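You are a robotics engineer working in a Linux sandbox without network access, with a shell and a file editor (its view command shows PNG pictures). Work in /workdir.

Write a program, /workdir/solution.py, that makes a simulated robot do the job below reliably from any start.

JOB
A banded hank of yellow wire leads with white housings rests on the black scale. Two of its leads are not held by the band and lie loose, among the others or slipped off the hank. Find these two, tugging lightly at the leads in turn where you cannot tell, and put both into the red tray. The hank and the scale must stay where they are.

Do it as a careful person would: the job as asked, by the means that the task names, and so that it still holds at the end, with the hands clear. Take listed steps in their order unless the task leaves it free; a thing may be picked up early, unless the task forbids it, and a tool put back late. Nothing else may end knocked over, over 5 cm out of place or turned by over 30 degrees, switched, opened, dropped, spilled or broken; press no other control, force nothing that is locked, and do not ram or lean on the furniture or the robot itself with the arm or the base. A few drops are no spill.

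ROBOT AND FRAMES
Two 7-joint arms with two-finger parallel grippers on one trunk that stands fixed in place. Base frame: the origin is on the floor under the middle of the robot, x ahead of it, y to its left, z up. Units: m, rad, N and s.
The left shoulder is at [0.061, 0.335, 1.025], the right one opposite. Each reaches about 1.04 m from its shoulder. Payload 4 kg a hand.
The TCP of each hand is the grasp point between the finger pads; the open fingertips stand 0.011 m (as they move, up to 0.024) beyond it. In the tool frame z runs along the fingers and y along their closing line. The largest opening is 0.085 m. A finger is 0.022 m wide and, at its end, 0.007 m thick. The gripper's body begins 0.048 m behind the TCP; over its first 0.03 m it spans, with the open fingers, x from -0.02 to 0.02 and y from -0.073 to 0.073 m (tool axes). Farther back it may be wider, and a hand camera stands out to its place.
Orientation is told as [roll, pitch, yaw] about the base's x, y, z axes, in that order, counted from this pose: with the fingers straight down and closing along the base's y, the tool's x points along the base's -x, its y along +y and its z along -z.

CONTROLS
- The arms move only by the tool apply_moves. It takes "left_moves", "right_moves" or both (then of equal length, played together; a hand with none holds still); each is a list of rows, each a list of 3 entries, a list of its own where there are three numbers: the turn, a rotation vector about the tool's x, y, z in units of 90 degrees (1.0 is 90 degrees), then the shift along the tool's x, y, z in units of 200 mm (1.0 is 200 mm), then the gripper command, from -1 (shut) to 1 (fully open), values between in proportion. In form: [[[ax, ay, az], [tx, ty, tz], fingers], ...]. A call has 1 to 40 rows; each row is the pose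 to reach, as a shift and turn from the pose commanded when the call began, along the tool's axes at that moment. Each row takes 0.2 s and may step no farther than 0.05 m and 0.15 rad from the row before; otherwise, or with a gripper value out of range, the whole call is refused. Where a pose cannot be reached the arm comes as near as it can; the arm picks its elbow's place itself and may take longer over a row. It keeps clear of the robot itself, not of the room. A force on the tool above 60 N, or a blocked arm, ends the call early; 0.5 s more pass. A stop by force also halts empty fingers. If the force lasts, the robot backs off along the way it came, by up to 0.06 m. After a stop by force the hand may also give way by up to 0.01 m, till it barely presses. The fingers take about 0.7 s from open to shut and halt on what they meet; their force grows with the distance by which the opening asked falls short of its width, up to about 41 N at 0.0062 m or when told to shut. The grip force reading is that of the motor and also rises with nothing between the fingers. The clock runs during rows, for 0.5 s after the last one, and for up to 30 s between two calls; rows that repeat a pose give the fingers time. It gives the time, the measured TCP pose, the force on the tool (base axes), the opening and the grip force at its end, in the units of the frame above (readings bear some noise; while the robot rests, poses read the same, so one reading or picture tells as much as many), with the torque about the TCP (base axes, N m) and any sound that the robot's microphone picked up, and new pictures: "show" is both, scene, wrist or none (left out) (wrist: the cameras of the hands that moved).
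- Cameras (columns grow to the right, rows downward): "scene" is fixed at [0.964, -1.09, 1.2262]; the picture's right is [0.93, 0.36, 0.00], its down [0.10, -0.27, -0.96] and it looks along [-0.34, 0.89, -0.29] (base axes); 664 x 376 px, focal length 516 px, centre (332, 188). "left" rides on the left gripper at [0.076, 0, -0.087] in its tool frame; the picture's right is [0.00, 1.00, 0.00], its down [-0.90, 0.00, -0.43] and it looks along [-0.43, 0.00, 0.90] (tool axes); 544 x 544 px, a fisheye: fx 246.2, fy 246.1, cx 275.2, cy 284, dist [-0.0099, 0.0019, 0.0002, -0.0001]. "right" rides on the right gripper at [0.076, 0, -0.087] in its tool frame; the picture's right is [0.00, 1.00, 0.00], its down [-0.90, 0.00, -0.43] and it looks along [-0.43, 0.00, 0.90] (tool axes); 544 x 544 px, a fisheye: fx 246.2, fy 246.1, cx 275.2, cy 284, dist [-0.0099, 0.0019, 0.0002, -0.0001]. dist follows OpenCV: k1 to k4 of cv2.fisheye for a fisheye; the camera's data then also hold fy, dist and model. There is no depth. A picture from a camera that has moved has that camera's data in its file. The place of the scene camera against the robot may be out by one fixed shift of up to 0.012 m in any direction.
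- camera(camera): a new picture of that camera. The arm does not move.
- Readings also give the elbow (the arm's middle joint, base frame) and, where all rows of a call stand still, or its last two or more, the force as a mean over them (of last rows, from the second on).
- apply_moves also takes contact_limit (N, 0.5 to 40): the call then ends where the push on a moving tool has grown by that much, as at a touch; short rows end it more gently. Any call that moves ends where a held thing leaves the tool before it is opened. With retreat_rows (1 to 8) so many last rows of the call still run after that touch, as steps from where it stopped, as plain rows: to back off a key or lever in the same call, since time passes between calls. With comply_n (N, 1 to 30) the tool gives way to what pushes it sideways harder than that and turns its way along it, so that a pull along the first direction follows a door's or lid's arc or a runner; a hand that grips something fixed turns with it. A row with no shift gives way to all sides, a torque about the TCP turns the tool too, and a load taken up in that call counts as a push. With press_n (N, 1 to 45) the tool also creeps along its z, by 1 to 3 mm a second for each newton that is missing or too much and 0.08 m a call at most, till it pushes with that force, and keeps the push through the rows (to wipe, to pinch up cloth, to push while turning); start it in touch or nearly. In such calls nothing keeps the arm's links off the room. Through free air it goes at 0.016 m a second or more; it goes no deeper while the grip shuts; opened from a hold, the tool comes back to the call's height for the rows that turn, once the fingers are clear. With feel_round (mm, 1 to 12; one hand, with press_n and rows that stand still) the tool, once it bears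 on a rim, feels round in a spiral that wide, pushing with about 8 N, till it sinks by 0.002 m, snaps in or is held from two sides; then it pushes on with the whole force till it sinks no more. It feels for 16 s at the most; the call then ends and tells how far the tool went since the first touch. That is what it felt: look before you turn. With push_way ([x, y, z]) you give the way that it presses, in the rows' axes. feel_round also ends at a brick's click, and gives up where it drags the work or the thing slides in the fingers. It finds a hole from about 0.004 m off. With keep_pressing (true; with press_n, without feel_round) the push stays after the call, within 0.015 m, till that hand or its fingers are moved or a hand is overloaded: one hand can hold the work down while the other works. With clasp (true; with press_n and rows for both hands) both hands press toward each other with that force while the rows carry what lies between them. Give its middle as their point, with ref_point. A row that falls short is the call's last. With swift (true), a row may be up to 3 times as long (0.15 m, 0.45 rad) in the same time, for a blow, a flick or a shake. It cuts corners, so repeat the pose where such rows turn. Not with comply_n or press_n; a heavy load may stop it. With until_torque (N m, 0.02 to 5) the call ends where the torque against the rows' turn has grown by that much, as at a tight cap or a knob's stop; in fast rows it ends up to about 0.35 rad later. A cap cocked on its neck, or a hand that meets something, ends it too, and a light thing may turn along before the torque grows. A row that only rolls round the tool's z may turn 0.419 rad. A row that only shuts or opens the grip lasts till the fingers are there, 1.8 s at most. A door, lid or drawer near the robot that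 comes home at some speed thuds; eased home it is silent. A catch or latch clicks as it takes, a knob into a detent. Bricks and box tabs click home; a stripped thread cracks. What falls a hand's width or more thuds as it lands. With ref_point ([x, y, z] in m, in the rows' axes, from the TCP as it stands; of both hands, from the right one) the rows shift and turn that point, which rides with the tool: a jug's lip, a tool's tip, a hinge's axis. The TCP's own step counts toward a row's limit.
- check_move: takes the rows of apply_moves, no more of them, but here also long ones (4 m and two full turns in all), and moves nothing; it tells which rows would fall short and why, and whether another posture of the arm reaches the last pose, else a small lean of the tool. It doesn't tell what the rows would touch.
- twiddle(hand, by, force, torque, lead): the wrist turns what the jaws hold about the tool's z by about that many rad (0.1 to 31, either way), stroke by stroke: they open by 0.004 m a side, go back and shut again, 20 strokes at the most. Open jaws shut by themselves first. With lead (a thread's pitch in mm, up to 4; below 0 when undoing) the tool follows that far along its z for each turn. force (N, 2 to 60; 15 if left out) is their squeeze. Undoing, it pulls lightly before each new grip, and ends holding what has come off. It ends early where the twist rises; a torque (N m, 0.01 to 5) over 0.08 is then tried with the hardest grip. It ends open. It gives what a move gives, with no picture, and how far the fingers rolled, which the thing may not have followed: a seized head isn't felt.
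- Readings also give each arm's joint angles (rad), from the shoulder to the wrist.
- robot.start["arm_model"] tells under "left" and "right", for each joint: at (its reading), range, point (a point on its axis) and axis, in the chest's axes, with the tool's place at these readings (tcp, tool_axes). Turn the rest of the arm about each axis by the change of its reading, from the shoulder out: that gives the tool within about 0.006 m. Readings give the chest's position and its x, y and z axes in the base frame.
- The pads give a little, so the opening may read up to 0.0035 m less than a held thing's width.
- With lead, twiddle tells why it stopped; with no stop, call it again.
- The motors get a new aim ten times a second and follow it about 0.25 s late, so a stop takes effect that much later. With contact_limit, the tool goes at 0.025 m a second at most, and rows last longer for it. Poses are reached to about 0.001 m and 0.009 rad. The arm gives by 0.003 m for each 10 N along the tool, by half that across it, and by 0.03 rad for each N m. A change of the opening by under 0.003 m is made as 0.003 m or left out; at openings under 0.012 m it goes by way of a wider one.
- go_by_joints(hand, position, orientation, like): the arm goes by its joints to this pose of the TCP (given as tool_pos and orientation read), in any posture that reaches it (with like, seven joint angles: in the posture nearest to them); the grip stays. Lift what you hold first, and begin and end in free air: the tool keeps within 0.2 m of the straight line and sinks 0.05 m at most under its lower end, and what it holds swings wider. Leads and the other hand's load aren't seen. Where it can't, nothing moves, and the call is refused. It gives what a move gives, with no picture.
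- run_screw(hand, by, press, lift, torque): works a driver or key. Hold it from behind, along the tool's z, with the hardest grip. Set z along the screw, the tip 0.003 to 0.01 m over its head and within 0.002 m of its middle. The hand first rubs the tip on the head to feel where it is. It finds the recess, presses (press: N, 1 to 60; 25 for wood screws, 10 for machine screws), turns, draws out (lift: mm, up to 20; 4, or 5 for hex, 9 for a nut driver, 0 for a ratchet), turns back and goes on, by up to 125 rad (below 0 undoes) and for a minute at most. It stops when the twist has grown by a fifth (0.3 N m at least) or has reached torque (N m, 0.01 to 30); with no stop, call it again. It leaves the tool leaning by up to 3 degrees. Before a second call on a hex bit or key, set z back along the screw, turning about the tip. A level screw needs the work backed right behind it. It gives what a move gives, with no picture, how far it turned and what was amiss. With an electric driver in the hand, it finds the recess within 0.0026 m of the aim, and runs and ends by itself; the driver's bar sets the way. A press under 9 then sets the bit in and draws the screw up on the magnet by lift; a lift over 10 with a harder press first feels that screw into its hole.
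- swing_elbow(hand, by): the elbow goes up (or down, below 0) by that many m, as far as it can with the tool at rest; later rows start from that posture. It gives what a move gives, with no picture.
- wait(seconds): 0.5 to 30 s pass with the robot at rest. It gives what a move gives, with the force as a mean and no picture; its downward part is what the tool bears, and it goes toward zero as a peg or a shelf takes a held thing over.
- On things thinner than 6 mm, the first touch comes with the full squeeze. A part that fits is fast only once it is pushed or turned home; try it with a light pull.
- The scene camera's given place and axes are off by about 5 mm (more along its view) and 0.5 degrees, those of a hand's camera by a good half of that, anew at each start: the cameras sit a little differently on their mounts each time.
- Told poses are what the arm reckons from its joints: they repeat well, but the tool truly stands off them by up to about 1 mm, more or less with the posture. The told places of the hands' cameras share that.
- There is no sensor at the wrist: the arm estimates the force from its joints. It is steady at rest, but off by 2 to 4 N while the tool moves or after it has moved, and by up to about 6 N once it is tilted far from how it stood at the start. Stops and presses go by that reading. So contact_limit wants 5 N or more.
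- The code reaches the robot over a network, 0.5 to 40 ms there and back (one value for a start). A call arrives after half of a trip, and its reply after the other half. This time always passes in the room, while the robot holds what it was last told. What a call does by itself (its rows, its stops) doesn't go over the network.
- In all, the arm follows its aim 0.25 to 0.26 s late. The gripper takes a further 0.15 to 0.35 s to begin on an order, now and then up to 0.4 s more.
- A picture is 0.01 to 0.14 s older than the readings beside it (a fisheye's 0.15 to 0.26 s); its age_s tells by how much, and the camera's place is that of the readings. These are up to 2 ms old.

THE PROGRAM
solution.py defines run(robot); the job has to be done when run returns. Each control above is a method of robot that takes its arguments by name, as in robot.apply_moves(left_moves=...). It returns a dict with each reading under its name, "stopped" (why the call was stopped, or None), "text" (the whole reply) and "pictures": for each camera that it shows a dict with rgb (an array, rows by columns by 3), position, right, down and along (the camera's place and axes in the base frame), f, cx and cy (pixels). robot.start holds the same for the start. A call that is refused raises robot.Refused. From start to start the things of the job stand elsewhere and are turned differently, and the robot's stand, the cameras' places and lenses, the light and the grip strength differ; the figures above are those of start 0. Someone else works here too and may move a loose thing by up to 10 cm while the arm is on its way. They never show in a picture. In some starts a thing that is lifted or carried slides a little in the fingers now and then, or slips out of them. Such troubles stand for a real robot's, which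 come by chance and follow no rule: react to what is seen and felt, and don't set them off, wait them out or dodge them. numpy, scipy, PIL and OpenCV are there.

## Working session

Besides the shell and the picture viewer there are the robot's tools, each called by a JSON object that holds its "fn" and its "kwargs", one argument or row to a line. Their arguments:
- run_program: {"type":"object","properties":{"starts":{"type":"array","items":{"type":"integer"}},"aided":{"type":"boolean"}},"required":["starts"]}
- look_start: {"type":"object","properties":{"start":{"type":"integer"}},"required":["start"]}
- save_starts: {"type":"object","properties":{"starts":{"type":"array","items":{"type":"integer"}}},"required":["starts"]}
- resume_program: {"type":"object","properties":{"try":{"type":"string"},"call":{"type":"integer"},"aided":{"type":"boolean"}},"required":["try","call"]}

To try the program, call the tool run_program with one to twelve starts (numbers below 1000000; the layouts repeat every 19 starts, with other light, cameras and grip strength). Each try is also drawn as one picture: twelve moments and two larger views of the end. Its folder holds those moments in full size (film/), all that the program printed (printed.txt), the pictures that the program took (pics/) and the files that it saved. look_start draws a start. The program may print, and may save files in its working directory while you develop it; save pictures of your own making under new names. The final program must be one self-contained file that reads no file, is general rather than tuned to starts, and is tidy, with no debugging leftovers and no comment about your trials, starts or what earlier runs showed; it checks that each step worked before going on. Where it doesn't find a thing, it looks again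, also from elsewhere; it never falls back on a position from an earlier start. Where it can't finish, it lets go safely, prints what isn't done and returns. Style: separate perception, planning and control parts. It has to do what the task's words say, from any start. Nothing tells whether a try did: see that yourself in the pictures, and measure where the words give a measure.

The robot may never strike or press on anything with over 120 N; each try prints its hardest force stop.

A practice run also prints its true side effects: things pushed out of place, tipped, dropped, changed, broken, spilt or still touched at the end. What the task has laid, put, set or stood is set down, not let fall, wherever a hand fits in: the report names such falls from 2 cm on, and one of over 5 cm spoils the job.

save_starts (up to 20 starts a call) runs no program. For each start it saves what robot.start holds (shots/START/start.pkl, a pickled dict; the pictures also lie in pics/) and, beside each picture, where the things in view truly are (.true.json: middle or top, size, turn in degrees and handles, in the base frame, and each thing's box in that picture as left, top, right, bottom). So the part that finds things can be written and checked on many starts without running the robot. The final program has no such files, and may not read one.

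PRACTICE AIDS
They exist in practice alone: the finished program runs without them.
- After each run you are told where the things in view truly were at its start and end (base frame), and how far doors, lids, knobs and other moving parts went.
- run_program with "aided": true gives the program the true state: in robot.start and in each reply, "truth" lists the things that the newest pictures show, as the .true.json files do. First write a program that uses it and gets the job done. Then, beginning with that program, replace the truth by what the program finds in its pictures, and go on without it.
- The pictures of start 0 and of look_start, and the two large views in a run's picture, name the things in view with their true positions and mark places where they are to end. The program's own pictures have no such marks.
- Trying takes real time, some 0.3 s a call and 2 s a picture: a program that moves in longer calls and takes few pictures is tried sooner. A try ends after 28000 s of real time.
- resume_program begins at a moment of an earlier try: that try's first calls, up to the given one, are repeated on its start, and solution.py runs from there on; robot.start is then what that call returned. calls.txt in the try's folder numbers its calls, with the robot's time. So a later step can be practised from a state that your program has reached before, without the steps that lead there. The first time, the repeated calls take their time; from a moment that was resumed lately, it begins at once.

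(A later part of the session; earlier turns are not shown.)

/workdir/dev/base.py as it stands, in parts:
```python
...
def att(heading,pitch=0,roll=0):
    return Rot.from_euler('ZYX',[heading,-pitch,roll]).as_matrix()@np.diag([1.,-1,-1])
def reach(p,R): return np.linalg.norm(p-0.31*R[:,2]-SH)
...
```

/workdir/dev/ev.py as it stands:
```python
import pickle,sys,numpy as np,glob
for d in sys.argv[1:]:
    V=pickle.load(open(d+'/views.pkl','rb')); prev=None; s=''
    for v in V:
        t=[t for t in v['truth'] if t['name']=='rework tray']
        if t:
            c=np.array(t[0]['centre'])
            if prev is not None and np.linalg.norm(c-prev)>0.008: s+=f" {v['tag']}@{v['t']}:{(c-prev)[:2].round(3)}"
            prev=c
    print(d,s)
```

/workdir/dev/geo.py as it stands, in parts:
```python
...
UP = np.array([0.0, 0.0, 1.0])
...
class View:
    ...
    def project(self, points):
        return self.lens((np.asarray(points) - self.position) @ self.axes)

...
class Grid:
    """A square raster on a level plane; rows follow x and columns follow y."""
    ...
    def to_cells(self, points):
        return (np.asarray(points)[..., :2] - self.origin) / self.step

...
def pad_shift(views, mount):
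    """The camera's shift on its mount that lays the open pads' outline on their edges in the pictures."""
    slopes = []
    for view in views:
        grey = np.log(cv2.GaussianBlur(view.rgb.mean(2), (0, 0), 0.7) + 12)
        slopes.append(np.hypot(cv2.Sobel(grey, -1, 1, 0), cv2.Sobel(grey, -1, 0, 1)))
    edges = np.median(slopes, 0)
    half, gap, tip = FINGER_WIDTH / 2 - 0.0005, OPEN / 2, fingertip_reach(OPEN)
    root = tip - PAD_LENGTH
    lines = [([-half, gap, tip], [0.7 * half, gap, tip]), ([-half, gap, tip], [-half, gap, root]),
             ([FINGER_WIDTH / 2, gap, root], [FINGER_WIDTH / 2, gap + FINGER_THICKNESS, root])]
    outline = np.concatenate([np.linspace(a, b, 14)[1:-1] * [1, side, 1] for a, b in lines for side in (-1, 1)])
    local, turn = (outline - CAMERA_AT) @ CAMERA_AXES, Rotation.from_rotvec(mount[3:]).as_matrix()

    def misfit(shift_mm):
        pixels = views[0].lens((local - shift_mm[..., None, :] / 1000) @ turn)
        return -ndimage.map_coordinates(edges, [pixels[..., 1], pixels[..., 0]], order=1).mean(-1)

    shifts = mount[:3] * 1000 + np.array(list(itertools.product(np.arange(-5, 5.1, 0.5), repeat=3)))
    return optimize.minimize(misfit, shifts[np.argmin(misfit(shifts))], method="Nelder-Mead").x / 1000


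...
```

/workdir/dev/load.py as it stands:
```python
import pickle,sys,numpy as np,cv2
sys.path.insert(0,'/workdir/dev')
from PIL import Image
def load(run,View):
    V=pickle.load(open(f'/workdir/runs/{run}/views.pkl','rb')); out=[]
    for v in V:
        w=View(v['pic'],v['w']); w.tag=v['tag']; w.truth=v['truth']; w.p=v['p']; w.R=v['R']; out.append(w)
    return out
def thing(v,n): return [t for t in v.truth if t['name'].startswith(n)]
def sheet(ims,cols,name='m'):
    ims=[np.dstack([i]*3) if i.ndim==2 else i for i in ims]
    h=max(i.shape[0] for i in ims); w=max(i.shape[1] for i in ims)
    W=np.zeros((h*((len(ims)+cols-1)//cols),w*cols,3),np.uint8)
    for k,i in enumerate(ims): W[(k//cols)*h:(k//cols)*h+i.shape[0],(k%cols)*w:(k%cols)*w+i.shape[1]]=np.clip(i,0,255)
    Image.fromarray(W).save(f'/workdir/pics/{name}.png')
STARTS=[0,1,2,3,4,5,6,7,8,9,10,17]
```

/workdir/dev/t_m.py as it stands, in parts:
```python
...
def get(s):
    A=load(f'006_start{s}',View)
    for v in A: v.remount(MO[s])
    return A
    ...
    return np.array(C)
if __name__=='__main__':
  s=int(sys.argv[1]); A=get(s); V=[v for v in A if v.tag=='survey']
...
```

View /workdir/pics/m.png

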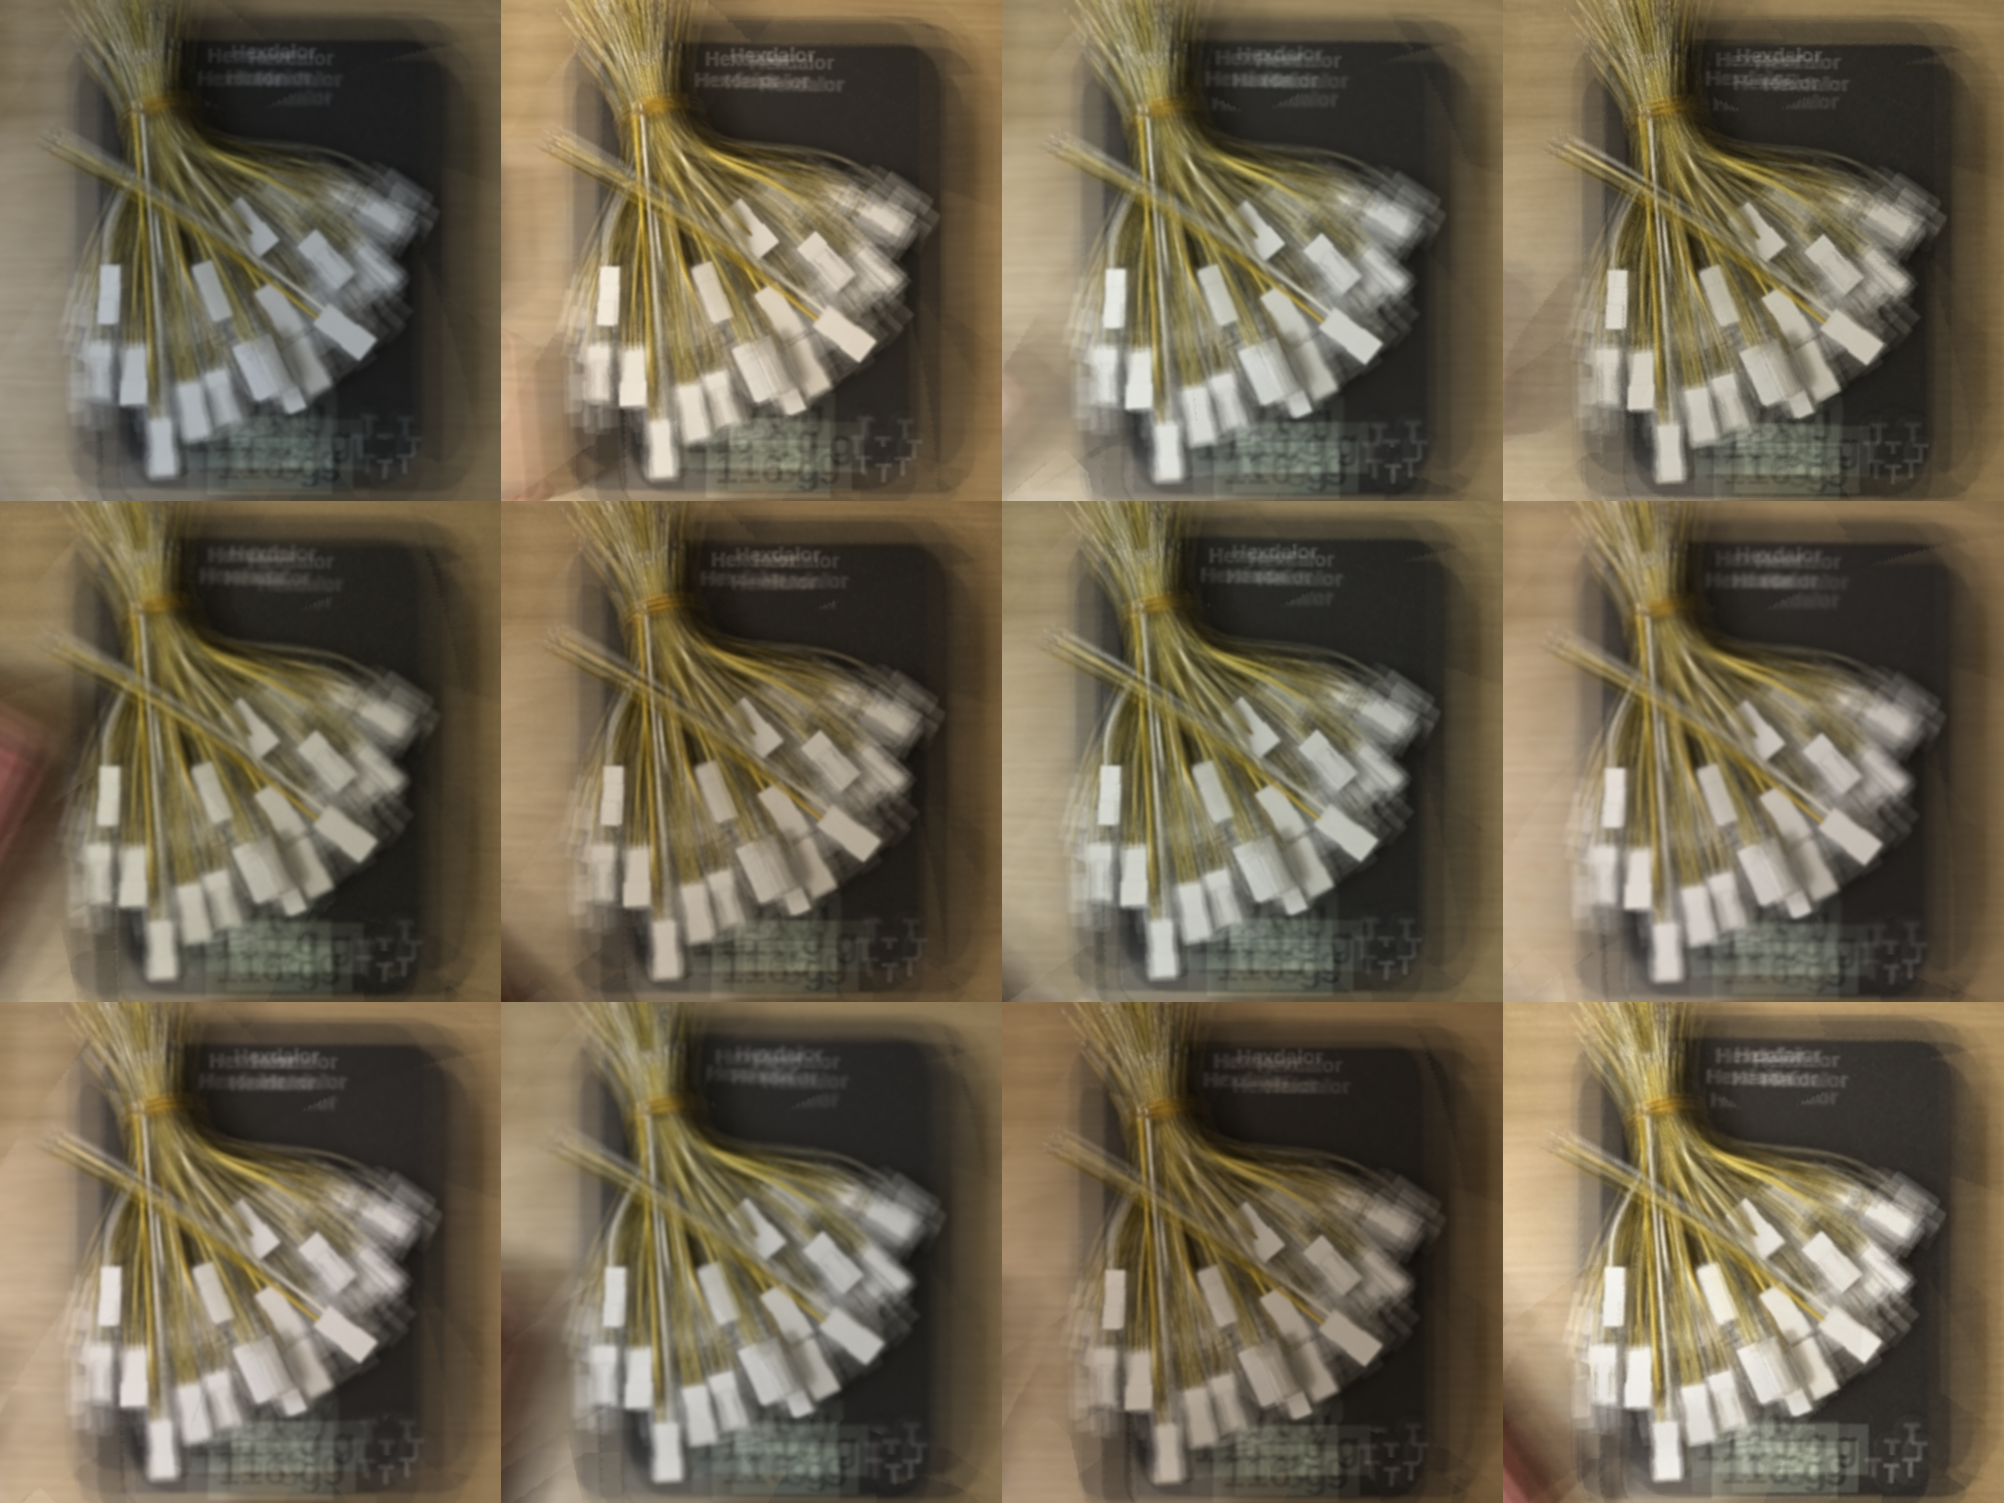

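```bash
cd /workdir/dev && cat > t_reach.py <<'E'
import json,glob,numpy as np
from base import *
for s in range(19):
    T=json.load(open(glob.glob(f'../shots/{s}/pics/*scene.true.json')[0]))
    T=T if isinstance(T,list) else [v for v in T.values() if isinstance(v,list)][0]
    t=[x for x in T if x['name'].startswith('rework')][0]; c=np.array(t['centre']); sc=[x for x in T if x['name']=='parts scale'][0]['centre']
    o=f"{s:2d} scale {sc[:2]} tray {c[:2]} {t['yaw']:5.0f} |"
    for sg in(-1,1):
      res=[]
      for flip in (0,np.pi):
        h=np.radians(t['yaw'])+flip+sg*0.34; u=np.array([np.cos(h),np.sin(h),0]); tip=c-0.052*u; tip[2]=0.757
        b=[(abs(r),abs(p-0.1),r,p) for r in np.arange(-0.6,0.61,0.05) for p in np.arange(-0.3,0.61,0.05) if reach(tip-0.024*att(h,p,r)[:,2],att(h,p,r))<0.725]
        if b: res.append(min((round(x[0],2),)+x[1:] for x in b)+(np.degrees(np.arctan2(u[1],u[0])),))
      o+=' ; '.join(f"h{r[4]:5.0f} r{r[2]:5.2f} p{r[3]:5.2f}" for r in sorted(res))+' |'
    print(o)
E
python t_reach.py; python ev.py | head -20
```

```text
 0 scale [0.7, -0.16] tray [0.572 0.069]  -142 |h   19 r 0.00 p 0.10 ; h -161 r 0.00 p 0.05 |h   57 r 0.00 p 0.10 ; h -123 r 0.00 p 0.05 |
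 1 scale [0.75, -0.11] tray [0.684 0.087]    95 |h   76 r 0.00 p 0.10 ; h -104 r 0.00 p-0.30 |h  114 r-0.10 p 0.10 ; h  -66 r 0.10 p-0.15 |
 2 scale [0.8, -0.16] tray [0.714 0.046]   -41 |h  120 r-0.15 p 0.10 ; h  -60 r 0.15 p 0.10 |h  -22 r 0.00 p 0.10 ; h  158 r-0.05 p-0.30 |
 3 scale [0.75, -0.11] tray [0.73  0.103]   -96 |h   65 r 0.00 p 0.15 ; h -115 r 0.25 p-0.30 |h  103 r-0.10 p 0.45 ; h  -77 r 0.20 p-0.30 |
 4 scale [0.8, -0.11] tray [0.754 0.068]   153 |h  -46 r 0.20 p 0.10 ; h  134 r-0.25 p-0.15 |h   -8 r 0.00 p 0.20 ; h  172 r-0.25 p-0.30 |
 5 scale [0.75, -0.11] tray [0.629 0.082]  -132 |h   29 r 0.00 p 0.10 ; h -151 r 0.00 p-0.15 |h   67 r 0.00 p 0.10 ; h -113 r 0.00 p-0.10 |
 6 scale [0.75, -0.11] tray [0.631 0.105]  -124 |h   37 r 0.00 p 0.10 ; h -143 r 0.00 p-0.20 |h   75 r 0.00 p 0.10 ; h -105 r 0.00 p-0.15 |
 7 scale [0.75, -0.06] tray [0.598 0.183]  -107 |h   54 r 0.00 p 0.10 ; h -126 r 0.00 p-0.25 |h   92 r 0.00 p 0.10 ; h  -88 r 0.00 p-0.30 |
 8 scale [0.75, -0.11] tray [0.634 0.129]   -27 |h  -46 r 0.05 p 0.10 ; h  134 r-0.05 p-0.15 |h   -8 r 0.00 p 0.10 ; h  172 r 0.00 p-0.25 |
 9 scale [0.8, -0.11] tray [0.711 0.078]   163 |h  -36 r 0.00 p 0.45 ; h  144 r-0.10 p-0.30 |h    2 r 0.00 p 0.10 ; h -178 r-0.05 p-0.30 |
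10 scale [0.8, -0.11] tray [0.703 0.11 ]   164 |h  -35 r 0.05 p 0.40 ; h  145 r-0.15 p-0.30 |h    3 r 0.00 p 0.10 ; h -177 r-0.15 p-0.30 |
11 scale [0.75, -0.11] tray [0.74  0.093]    85 |h   66 r 0.00 p 0.15 ; h -114 r 0.25 p-0.30 |h  104 r-0.15 p 0.30 ; h  -76 r 0.25 p-0.20 |
12 scale [0.75, -0.16] tray [0.693 0.036]   -82 |h   79 r 0.00 p 0.10 ; h -101 r 0.00 p-0.25 |h  117 r-0.05 p 0.10 ; h  -63 r 0.05 p-0.00 |
13 scale [0.75, -0.11] tray [0.6   0.137]   -87 |h   74 r 0.00 p 0.10 ; h -106 r 0.00 p-0.15 |h  112 r 0.00 p 0.10 ; h  -68 r 0.00 p-0.15 |
14 scale [0.7, -0.11] tray [0.603 0.072]   -33 |h  -52 r 0.00 p 0.10 ; h  128 r 0.00 p 0.10 |h  -14 r 0.00 p 0.10 ; h  166 r 0.00 p-0.00 |
15 scale [0.75, -0.11] tray [0.615 0.128]   -92 |h   69 r 0.00 p 0.10 ; h -111 r 0.00 p-0.20 |h  107 r 0.00 p 0.10 ; h  -73 r 0.00 p-0.20 |
16 scale [0.7, -0.11] tray [0.634 0.086]  -112 |h   49 r 0.00 p 0.10 ; h -131 r 0.00 p-0.15 |h   87 r 0.00 p 0.10 ; h  -93 r 0.00 p-0.15 |
17 scale [0.8, -0.06] tray [0.726 0.13 ]  -144 |h   17 r 0.00 p 0.15 |h   55 r 0.00 p 0.15 |
18 scale [0.7, -0.11] tray [0.594 0.072]   -30 |h  -49 r 0.00 p 0.10 ; h  131 r 0.00 p 0.10 |h  -11 r 0.00 p 0.10 ; h  169 r 0.00 p 0.05 |
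```

```bash
cd /workdir/dev && cat > det.py <<'E'
from dataclasses import dataclass
from geo import *

HOUSING_LENGTH, HOUSING_WIDTH, HOUSING_HEIGHT = 0.024, 0.011, 0.008
WIRE_LENGTH, WIRE_PITCH = 0.135, 0.0042


def level(heading):
    return np.stack([np.cos(heading), np.sin(heading), np.zeros_like(heading)], -1)


def lookup(grid, view, z, stride=10):
    """For each cell of the grid at height z, the pixel of the view that shows it."""
    steps = (np.arange(-1, grid.size // stride + 2) * stride + (stride - 1) / 2) * grid.step
    x, y = np.meshgrid(grid.origin[0] + steps, grid.origin[1] + steps, indexing="ij")
    pixels = view.project(np.stack([x, y, np.full_like(x, z)], -1)).astype(np.float32)
    return cv2.resize(pixels, None, fx=stride, fy=stride)[stride:stride + grid.size, stride:stride + grid.size]


def refocus(views, grid, heights):
    """Yields, for each height, the mean of the views on that plane: only what lies there is sharp."""
    layers = [np.dstack([v.rgb * v.clear[..., None], v.clear]).astype(np.float32) for v in views]
    for z in heights:
        total = sum(cv2.remap(layer, lookup(grid, v, z), None, cv2.INTER_LINEAR) for v, layer in zip(views, layers))
        yield total[..., :3] / np.maximum(total[..., 3:], 0.5), total[..., 3]


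def white_level(views, middle, z):
    """The colour that the white housings round the middle have in this light."""
    colours = next(refocus(views, Grid(middle, 0.06, 0.001), [z]))[0].reshape(-1, 3)
    return colours[np.argsort(colours[:, 2])[-len(colours) // 30:]].mean(0)


class Volume:
    """A stack of refocused planes that tells where in space there is white plastic, yellow wire and orange band."""

    def __init__(self, views, white, middle, half, low, high, step=0.0006):
        self.grid, self.heights = Grid(middle, half, step), np.arange(low, high, 0.001)
        self.corner, self.pitch = np.r_[low, self.grid.origin], np.array([0.001, step, step])
        self.white, self.wire, self.pale_wire, self.band = np.zeros((4, len(self.heights), self.grid.size, self.grid.size), np.float32)
        for k, (colour, count) in enumerate(refocus(views, self.grid, self.heights)):
            red, green, blue = cv2.split(colour / white)
            seen = cv2.erode((count > min(2.5, len(views) - 0.5)).astype(np.float32), np.ones((7, 7)))
            yellow = (red + green) / 2 - blue
            self.white[k] = blue
            self.wire[k] = seen * (yellow - self.blur(yellow, 0.002))
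            self.pale_wire[k] = seen * (blue - self.blur(blue, 0.002))
            self.band[k] = seen * self.blur(np.maximum(red - green, 0) * np.maximum(green - blue, 0), 0.002)

    def blur(self, plane, sigma):
        return cv2.GaussianBlur(plane, (0, 0), sigma / self.grid.step)

    def sample(self, channel, points):
        cells = (points[..., [2, 0, 1]] - self.corner) / self.pitch
        return ndimage.map_coordinates(channel, np.moveaxis(cells, -1, 0), order=1)

    def place(self, cells):
        return (self.corner + np.asarray(cells) * self.pitch)[..., [1, 2, 0]]


def housing_fit(volume, top, heading, slope, width):
    """How sharply a white rectangle of a housing's size stands out; the arguments may be arrays."""
    along = (level(heading) + np.multiply.outer(slope, UP))[..., None, None, None, :]
    across = (level(heading + np.pi / 2))[..., None, None, None, :]
    spots, one = np.linspace(-0.75, 0.75, 5), np.ones(5)
    sides = np.array([[spots, one], [spots, -one], [one, spots], [-one, spots]])
    rim = np.array([-0.0008, 0.0008])[:, None, None] * (abs(sides) == 1).transpose(1, 0, 2)[:, None]
    x = sides[:, 0] * (HOUSING_LENGTH / 2 + rim[0])
    y = sides[:, 1] * (np.asarray(width)[..., None, None, None] / 2 + rim[1])
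    white = volume.sample(volume.white, top[..., None, None, None, :] + x[..., None] * along + y[..., None] * across)
    steps = np.maximum(white[..., 0, :, :] - white[..., 1, :, :], 0)
    return np.sqrt(steps).mean((-1, -2)) ** 2 * np.clip(np.sort(white[..., 0, :, :], -1)[..., 1].min(-1) / 0.7, 0, 1) ** 2


def find_housings(volume, most=24):
    """The housings that lie open to view: middle of the top face, heading, slope, width and the fit's quality."""
    stride = max(1, round(0.0012 / volume.grid.step))
    blobs = np.array([((volume.blur(p, 0.003) - volume.blur(p, 0.009)) * (cv2.erode(p, np.ones((5 * stride,) * 2)) > 0.5))
                      [::stride, ::stride] for p in volume.white[::2]])
    peaks = np.argwhere((blobs > 0.03) & (blobs > 0.85 * ndimage.maximum_filter(blobs, (1, 5, 5))))
    peaks = peaks[np.argsort(-blobs[tuple(peaks.T)])[:30000]]
    seeds = volume.place(peaks * [2, stride, stride])
    headings = np.radians(np.arange(0, 180, 10))
    fits = np.array([housing_fit(volume, seeds, h, 0.0, 0.0102) for h in headings]).reshape(len(headings), -1)
    best, found = fits.max(0), []
    units = np.array([0.001, 0.001, 0.002, 0.08, 0.1, 0.001])
    while len(found) < most and len(best) and best.max() > 0.03:
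        i = best.argmax()
        start = np.r_[seeds[i], headings[fits[:, i].argmax()], 0.0, 0.0102]

        def cost(change):
            x = start + change * units
            return -housing_fit(volume, x[:3], x[3], x[4], np.clip(x[5], HOUSING_HEIGHT, HOUSING_WIDTH + 0.0005)) + 0.05 * x[4] ** 2

        fit = optimize.minimize(cost, np.zeros(6), method="Nelder-Mead",
                                options=dict(initial_simplex=np.r_[np.zeros((1, 6)), np.eye(6)], xatol=0.05, fatol=1e-4))
        x = start + fit.x * units
        offsets = seeds - x[:3]
        best[(abs(offsets @ level(x[3])) < 0.012) & (abs(offsets @ level(x[3] + np.pi / 2)) < 0.006)] = 0
        best[np.linalg.norm(seeds[:, :2] - start[:2], axis=1) < 0.004] = 0
        if all(np.linalg.norm(x[:2] - other[0][:2]) > 0.006 for other in found):
            found.append((x[:3], x[3], x[4], np.clip(x[5], HOUSING_HEIGHT, HOUSING_WIDTH + 0.0005), -fit.fun))
    return found


def trace_wire(volume, root, heading, slope):
    """Follows a stiff yellow wire from a housing's end; gives its path and how clearly each piece shows."""
    step, count = WIRE_LENGTH / 30, 30
    side, rise, turn, tilt = np.array(list(itertools.product(
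        np.arange(-0.003, 0.0031, 0.00075), (-0.0015, 0, 0.0015), np.arange(-0.15, 0.16, 0.05), (-0.1, 0, 0.1)))).T
    points = root + side[:, None] * level(heading + np.pi / 2) + rise[:, None] * UP
    ways, totals = np.column_stack([heading + turn, slope + tilt]), -20 * turn ** 2
    bends = np.array(list(itertools.product((-0.05, -0.02, 0, 0.02, 0.05), (-0.04, 0, 0.04))))
    paths, marks = points[:, None], np.zeros((len(points), 0))
    for _ in range(count):
        ways = (ways[:, None] + bends).reshape(-1, 2)
        parents = np.repeat(np.arange(len(paths)), len(bends))
        points = paths[parents, -1] + step * (level(ways[:, 0]) + ways[:, 1:] * UP) / np.hypot(1, ways[:, 1:])
        mark = np.clip(volume.sample(volume.wire, points) / 0.1, -0.3, 1)
        totals = (totals[:, None] - bends ** 2 @ [250, 150]).ravel() + mark
        order = np.argsort(-totals)
        keys = np.round(np.column_stack([points / [0.0005, 0.0005, 0.001], ways / [0.02, 0.04]])[order])
        keep = order[np.sort(np.unique(keys @ np.array([1, 4e3, 16e6, 32e9, 32e12]), return_index=True)[1])[:400]]
        paths = np.concatenate([paths[parents[keep]], points[keep, None]], 1)
        marks = np.column_stack([marks[parents[keep]], mark[keep]])
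        ways, totals = ways[keep], totals[keep]
    return paths[0], marks[0], totals[0] / count
E
cat > t_d.py <<'E'
from t_m import get; from load import *; from det import *
import time
def draw(vol,L,z,k=2):
    im=np.dstack([vol.white[int((z-vol.heights[0])/0.001)]*200]*3); im[...,:2]+=np.clip(vol.wire.max(0),0,1)[...,None]*400
    im=np.ascontiguousarray(cv2.resize(im,None,fx=k,fy=k).clip(0,255).astype(np.uint8)[::-1,::-1]); n=im.shape[0]
    px=lambda p:(n-1-((vol.grid.to_cells(p)+0.5)*k-0.5))[...,::-1].round().astype(np.int32)
    for i,(t,h,w,path) in enumerate(L):
        cv2.polylines(im,[px(np.array([t+a*0.012*level(h)+b*w/2*level(h+np.pi/2) for a,b in((1,1),(1,-1),(-1,-1),(-1,1))]))],True,(255,0,0))
        if path is not None: cv2.polylines(im,[px(path)],False,(0,120,255))
        cv2.putText(im,str(i),tuple(px(t)+[-8,4]),0,0.5,(0,0,255),2)
    return im
if __name__=='__main__':
  ims=[]
  for s in map(int,sys.argv[1:]):
    A=get(s); V=[v for v in A if v.tag=='survey']
    c=np.array(thing(A[2],'parts scale')[0]['centre']); t=time.time()
    wl=white_level(V,c+[-0.01,0.01,0],0.792)
    vol=Volume(V,wl,c+[0.01,0.01,0],0.125,0.752,0.812); t1=time.time()
    H=find_housings(vol); t2=time.time(); L=[]
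    band=vol.place(np.unravel_index(vol.band.argmax(),vol.band.shape))
    print(s,wl,'band',(band-[*c[:2],0]).round(4),[(np.subtract(l['centre'],[*c[:2],0]).round(3),l['yaw']+90,l['tilt']) for l in thing(V[5],'flex')])
    for i,(top,h,sl,w,q) in enumerate(H):
        T=[(trace_wire(vol,top+sg*0.012*(level(h)+sl*UP)-0.003*UP,h+(sg<0)*np.pi,sl*sg),sg) for sg in(1,-1)]
        (path,mk,sc),sg=max(T,key=lambda t:t[0][2]); h=h+(sg<0)*np.pi
        pale=max(np.clip(vol.sample(vol.pale_wire,path+d*level(h+np.pi/2)+dz*UP)/0.1,-0.3,1).mean() for d in(-.005,-.0042,-.0035,.0035,.0042,.005) for dz in(-.001,0,.001))
        print(f"{i:2d} {((top-[*c[:2],0])*1e3).round(1)} h{np.degrees(h):.0f} s{sl*sg:.2f} w{w*1e3:.1f} q{q:.2f} | wire {sc:.2f} {mk.mean():.2f} other {min(t[0][2] for t in T):.2f} pale {pale:.2f} miss {np.linalg.norm((path-band)[:,:2],axis=1).min()*1e3:.0f} dist {np.linalg.norm((top-band)[:2])*1e3:.0f}")
        L.append((top,h,w,path if sc>0.3 else None))
    print(t1-t,t2-t1,time.time()-t2)
    ims.append(draw(vol,L,0.794))
  sheet(ims,2)
E
python t_d.py 0 10
```

```text
0 [174.66411 180.17014 183.70541] band [0.0652 0.0484 0.791 ] [(array([-0.028, -0.029,  0.792]), 52.0, 87), (array([-0.076,  0.046,  0.788]), 3.0, 88)]
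 0 [-60.4  34.  791. ] h11 s0.00 w10.6 q0.41 | wire 0.53 0.60 other 0.00 pale 0.30 miss 2 dist 126
 1 [-75.3  46.5 791. ] h4 s0.00 w11.1 q0.41 | wire 0.81 0.85 other 0.00 pale 0.81 miss 7 dist 141
 2 [ 19.5 -44.1 785.5] h58 s-0.04 w11.2 q0.35 | wire 0.31 0.40 other 0.00 pale 0.05 miss 8 dist 103
 3 [-44.9  57.2 792.5] h2 s-0.20 w10.3 q0.41 | wire 0.26 0.31 other -0.00 pale 0.18 miss 13 dist 110
 4 [-27.5 -27.6 795. ] h52 s-0.00 w10.7 q0.34 | wire 0.86 0.90 other 0.00 pale 0.87 miss 36 dist 120
 5 [-54.6  21.8 791.4] h15 s0.04 w10.4 q0.30 | wire 0.52 0.54 other 0.01 pale 0.23 miss 6 dist 123
 6 [  1.4 -20.3 793. ] h43 s0.00 w11.3 q0.29 | wire 0.32 0.37 other 0.00 pale 0.34 miss 2 dist 94
 7 [-41.2   2.4 804. ] h24 s-0.00 w8.5 q0.27 | wire 0.50 0.53 other 0.00 pale 0.25 miss 7 dist 116
 8 [-11.2  25.3 795. ] h22 s-0.00 w8.4 q0.31 | wire 0.39 0.42 other 0.04 pale 0.20 miss 7 dist 80
 9 [-43.8   9.5 792.5] h23 s0.04 w8.1 q0.23 | wire 0.26 0.28 other 0.00 pale 0.21 miss 1 dist 116
10 [-44.2  71.9 791. ] h-1 s0.00 w11.2 q0.20 | wire 0.10 0.11 other 0.01 pale 0.28 miss 23 dist 112
11 [ 28.3 -54.5 777.7] h54 s0.02 w8.0 q0.36 | wire 0.09 0.11 other 0.00 pale 0.03 miss 10 dist 109
12 [-12.6  66.5 794. ] h-2 s-0.00 w8.3 q0.39 | wire 0.14 0.17 other 0.01 pale 0.18 miss 6 dist 80
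13 [-19.2  -1.8 792.5] h37 s0.11 w9.7 q0.25 | wire 0.17 0.17 other 0.01 pale 0.18 miss 12 dist 98
14 [-85.   -9.3 768. ] h4 s-0.00 w9.3 q0.13 | wire 0.03 0.03 other 0.01 pale 0.03 miss 46 dist 161
15 [-110.1   87.1  787. ] h272 s-0.08 w10.4 q0.11 | wire 0.14 0.15 other 0.00 pale 0.03 miss 172 dist 179
16 [-54.3  80.9 778. ] h4 s-0.00 w8.0 q0.19 | wire 0.12 0.13 other 0.00 pale 0.10 miss 39 dist 124
17 [-102.7   84.7  793. ] h9 s0.00 w9.7 q0.11 | wire 0.04 0.05 other -0.00 pale 0.10 miss 47 dist 172
18 [-22.9  81.8 776. ] h347 s0.01 w9.5 q0.17 | wire 0.14 0.17 other 0.02 pale 0.18 miss 4 dist 94
19 [-109.4   74.1  778.3] h270 s-0.06 w9.3 q0.08 | wire 0.20 0.23 other 0.00 pale 0.02 miss 173 dist 176
20 [-110.    59.4  778. ] h267 s0.00 w9.8 q0.07 | wire 0.17 0.21 other 0.01 pale 0.02 miss 173 dist 176
21 [-102.   118.4  777.1] h-0 s0.10 w8.4 q0.08 | wire 0.01 0.01 other -0.00 pale 0.02 miss 76 dist 181
22 [-103.2   70.7  805.7] h-6 s-0.06 w11.5 q0.07 | wire 0.28 0.32 other -0.00 pale 0.19 miss 23 dist 170
23 [-85.2  26.6 766.1] h1 s-0.09 w8.2 q0.15 | wire 0.08 0.10 other 0.00 pale 0.12 miss 6 dist 152
3.2616333961486816 3.473264455795288 3.1880857944488525
10 [182.53783 169.67122 154.09096] band [0.0646 0.0466 0.79  ] [(array([-0.028, -0.029,  0.792]), 52.0, 87), (array([-0.076,  0.046,  0.788]), 3.0, 88)]
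 0 [-76.7  45.2 791. ] h4 s0.00 w10.8 q0.43 | wire 0.83 0.86 other 0.00 pale 0.76 miss 7 dist 141
 1 [-61.7  32.6 791. ] h10 s-0.00 w10.5 q0.41 | wire 0.54 0.62 other 0.00 pale 0.44 miss 2 dist 127
 2 [-46.2  56.  792.5] h2 s-0.19 w10.3 q0.44 | wire 0.29 0.38 other 0.00 pale 0.43 miss 13 dist 111
 3 [ 18.2 -45.8 786. ] h59 s-0.00 w10.7 q0.37 | wire 0.26 0.34 other 0.00 pale 0.09 miss 11 dist 103
 4 [-29.1 -29.  795. ] h53 s-0.00 w10.7 q0.36 | wire 0.87 0.90 other 0.00 pale 0.85 miss 37 dist 120
 5 [ -0.  -21.8 793.5] h42 s0.04 w11.2 q0.29 | wire 0.35 0.39 other 0.01 pale 0.38 miss 2 dist 94
 6 [-45.4  70.3 792. ] h0 s0.00 w10.6 q0.25 | wire 0.11 0.14 other 0.01 pale 0.24 miss 16 dist 113
 7 [-43.4   2.2 804. ] h24 s-0.00 w11.5 q0.24 | wire 0.49 0.53 other 0.01 pale 0.33 miss 8 dist 117
 8 [-12.6  23.6 796. ] h22 s-0.00 w8.0 q0.36 | wire 0.43 0.45 other 0.05 pale 0.23 miss 7 dist 81
 9 [-13.8  65.3 794. ] h-2 s0.00 w8.2 q0.44 | wire 0.17 0.28 other 0.02 pale 0.34 miss 11 dist 81
10 [-55.9  20.3 792. ] h17 s-0.00 w10.3 q0.32 | wire 0.51 0.55 other 0.01 pale 0.24 miss 6 dist 123
11 [ 26.9 -56.1 777.9] h54 s0.02 w8.0 q0.38 | wire 0.09 0.11 other 0.00 pale 0.10 miss 9 dist 109
12 [-109.4  122.2  774.3] h267 s-0.02 w11.5 q0.23 | wire 0.20 0.25 other -0.00 pale 0.00 miss 179 dist 190
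13 [-20.6  -3.5 792.9] h39 s0.11 w9.3 q0.26 | wire 0.52 0.66 other 0.01 pale 0.59 miss 36 dist 99
14 [-55.3  79.9 778.4] h4 s-0.04 w8.0 q0.20 | wire 0.09 0.20 other 0.00 pale 0.18 miss 5 dist 124
15 [-109.8  109.8  791. ] h272 s0.08 w9.0 q0.11 | wire 0.04 0.04 other 0.00 pale 0.11 miss 172 dist 185
16 [-109.8   88.4  765. ] h274 s0.00 w9.7 q0.13 | wire 0.27 0.30 other 0.00 pale 0.00 miss 178 dist 179
17 [-103.2   79.8  794.4] h-1 s0.04 w10.9 q0.11 | wire 0.03 0.03 other -0.00 pale 0.09 miss 44 dist 171
18 [-102.5  125.9  780. ] h0 s0.01 w10.1 q0.10 | wire 0.01 0.01 other -0.00 pale 0.01 miss 84 dist 185
19 [-102.5   99.9  800. ] h-2 s-0.00 w11.5 q0.10 | wire 0.01 0.01 other -0.00 pale 0.05 miss 46 dist 175
20 [-39.1  11.8 784. ] h27 s-0.11 w11.0 q0.12 | wire 0.13 0.16 other 0.01 pale 0.24 miss 8 dist 109
21 [-102.5   93.7  806.8] h-2 s-0.07 w11.3 q0.10 | wire 0.03 0.03 other -0.00 pale 0.04 miss 43 dist 174
22 [-102.6   72.2  756.1] h-0 s0.08 w8.4 q0.12 | wire 0.11 0.13 other -0.00 pale 0.21 miss 31 dist 169
23 [-103.4  108.3  793.6] h3 s0.24 w10.8 q0.10 | wire 0.00 0.00 other -0.00 pale 0.02 miss 73 dist 179
3.2136518955230713 4.462036848068237 3.2967309951782227
```

View /workdir/pics/m.png

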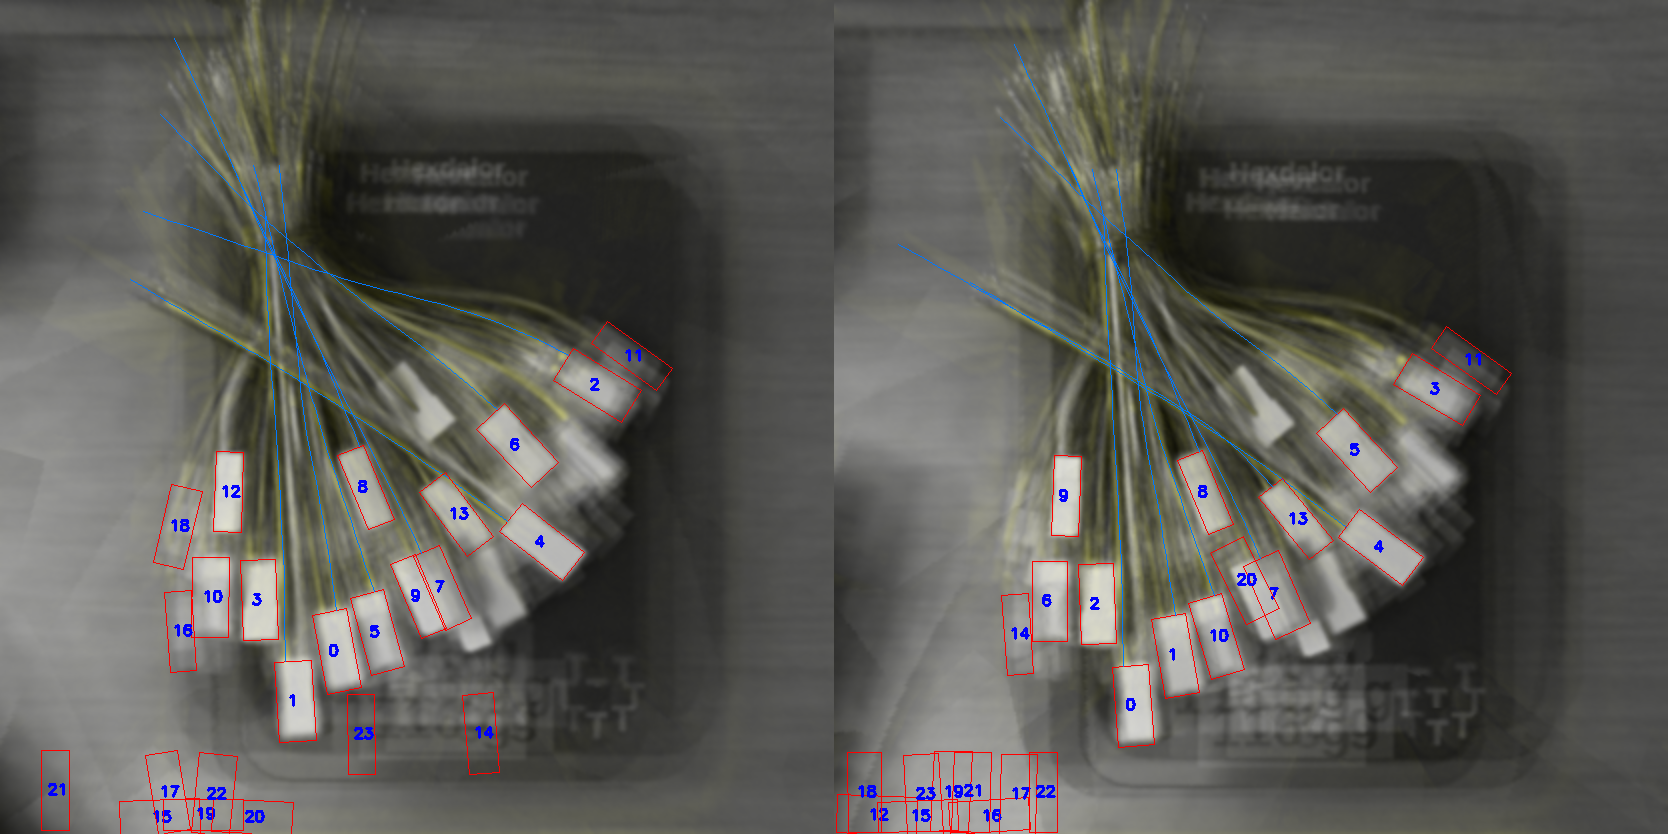

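```bash
cd /workdir && ls runs/006_start0 runs/006_start0/pics | head -20; cat runs/006_start0/pics/$(ls runs/006_start0/pics | grep right.json | sed -n 5p); echo; sed -n 1,4p runs/006_start0/calls.txt | cut -c1-300; grep -h "left the" runs/*/printed.txt | head -3; cd dev; python - <<'E'
from load import *; from geo import *
for s in (0,5,11):
    d=pickle.load(open(f'../shots/{s}/start.pkl','rb')); print({k:d[k] for k in d if 'chest' in k or 'tool_pos' in k}, d['arm_model']['right'].keys() if s==0 else '')
print(d.keys()); print(str(d['arm_model']['right'])[:1200])
for s in (0,2,9):
    A=load(f'006_start{s}',View); B=np.array([v.told_position-v.R@CAMERA_AT-v.p for v in A])*1e3
    print(B.mean(0).round(2),B.std(0).round(2))
E
```

```text
runs/006_start0:
calls.txt
film
film.png
pics
printed.txt
solution.py
views.pkl

runs/006_start0/pics:
000_left.json
000_left.png
000_right.json
000_right.png
000_scene.json
000_scene.png
002_right.json
002_right.png
004_right.json
004_right.png
{"position": [0.6409, -0.199, 0.9255], "right": [0.5642, -0.8257, 0.002], "down": [-0.7796, -0.5319, 0.3309], "along": [-0.2722, -0.1882, -0.9437], "f": 246.2, "cx": 275.2, "cy": 284.0, "fy": 246.1, "dist": [-0.0099, 0.0019, 0.0002, -0.0001], "model": "fisheye", "age_s": 0.205}
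1 3.7 s apply_moves
2 9.7 s apply_moves
3 12.0 s apply_moves
4 13.8 s apply_moves
stopped stopped in row 3 (right hand): the held thing left the tool; the commanded pose is now the measured one
lift 31.4 [0.605, -0.1154, 0.833] [-0.002, -0.192, 0.058] F [0.0, 0.9, 1.0] open 0.0 32.7 stopped in row 3 (right hand): the held thing left the tool; the commanded pose is now the measured one
{'left_tool_pos': [0.531, 0.1162, 1.025], 'right_tool_pos': [0.4532, -0.3003, 1.0339], 'chest position': [-0.0, 0.0001, 1.0247], 'chest axes': [[1.0, -0.0002, 0.0], [0.0002, 1.0, 0.0], [0.0, 0.0, 1.0]]} dict_keys(['at', 'range', 'point', 'axis', 'slides', 'tcp', 'tool_axes'])
{'left_tool_pos': [0.4465, 0.1087, 1.05], 'right_tool_pos': [0.4239, -0.1786, 1.0973], 'chest position': [-0.0, -0.0002, 1.0249], 'chest axes': [[1.0, -0.0002, 0.0], [0.0002, 1.0, 0.0], [0.0, 0.0, 1.0]]} 
{'left_tool_pos': [0.5094, 0.1894, 1.0481], 'right_tool_pos': [0.48, -0.2551, 1.0393], 'chest position': [-0.0001, -0.0001, 1.0246], 'chest axes': [[1.0, -0.0002, 0.0], [0.0002, 1.0, 0.0], [0.0, 0.0, 1.0]]} 
dict_keys(['stopped', 'text', 'time', 'left_tool_pos', 'left_orientation', 'left_ft_force', 'left_wrist_torque', 'left_opening', 'left_gripper_force', 'left_joint angles', 'left_elbow', 'right_tool_pos', 'right_orientation', 'right_ft_force', 'right_wrist_torque', 'right_opening', 'right_gripper_force', 'right_joint angles', 'right_elbow', 'chest position', 'chest axes', 'pictures', 'arm_model'])
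{'at': [-0.57264, 0.57509, -1.25262, 1.5036, 0.54751, 1.45613, 2.44782], 'range': [[-3.05433, 3.05433], [-2.19911, 2.19911], [-3.05433, 3.05433], [0.03491, 2.53073], [-3.05433, 3.05433], [-2.04204, 2.04204], [-3.05433, 3.05433]], 'point': [[0.06, -0.33, -0.1284], [0.0571, -0.3345, 0.0], [0.1498, -0.4019, 0.1765], [0.2428, -0.4594, 0.3564], [0.3989, -0.3227, 0.336], [0.4798, -0.2553, 0.324], [0.4798, -0.2552, 0.1566]], 'axis': [[0.0, 0.0, 1.0], [0.5418, 0.8405, 0.0], [-0.4571, 0.2947, -0.8392], [-0.5005, 0.6947, 0.5166], [-0.7643, -0.6348, 0.1133], [-0.639, 0.7692, -0.0007], [-0.0013, -0.0001, 1.0]], 'slides': [False, False, False, False, False, False, False], 'tcp': [0.48, -0.2551, 0.0145], 'tool_axes': [[-1.0, 0.0005, -0.0013], [0.0005, 1.0, 0.0001], [0.0013, 0.0001, -1.0]]}
[0.98 0.69 0.04] [0.19 0.18 0.16]
[-0.55 -0.52  0.34] [0.21 0.23 0.16]
[ 0.05 -0.97  0.15] [0.21 0.18 0.19]
```

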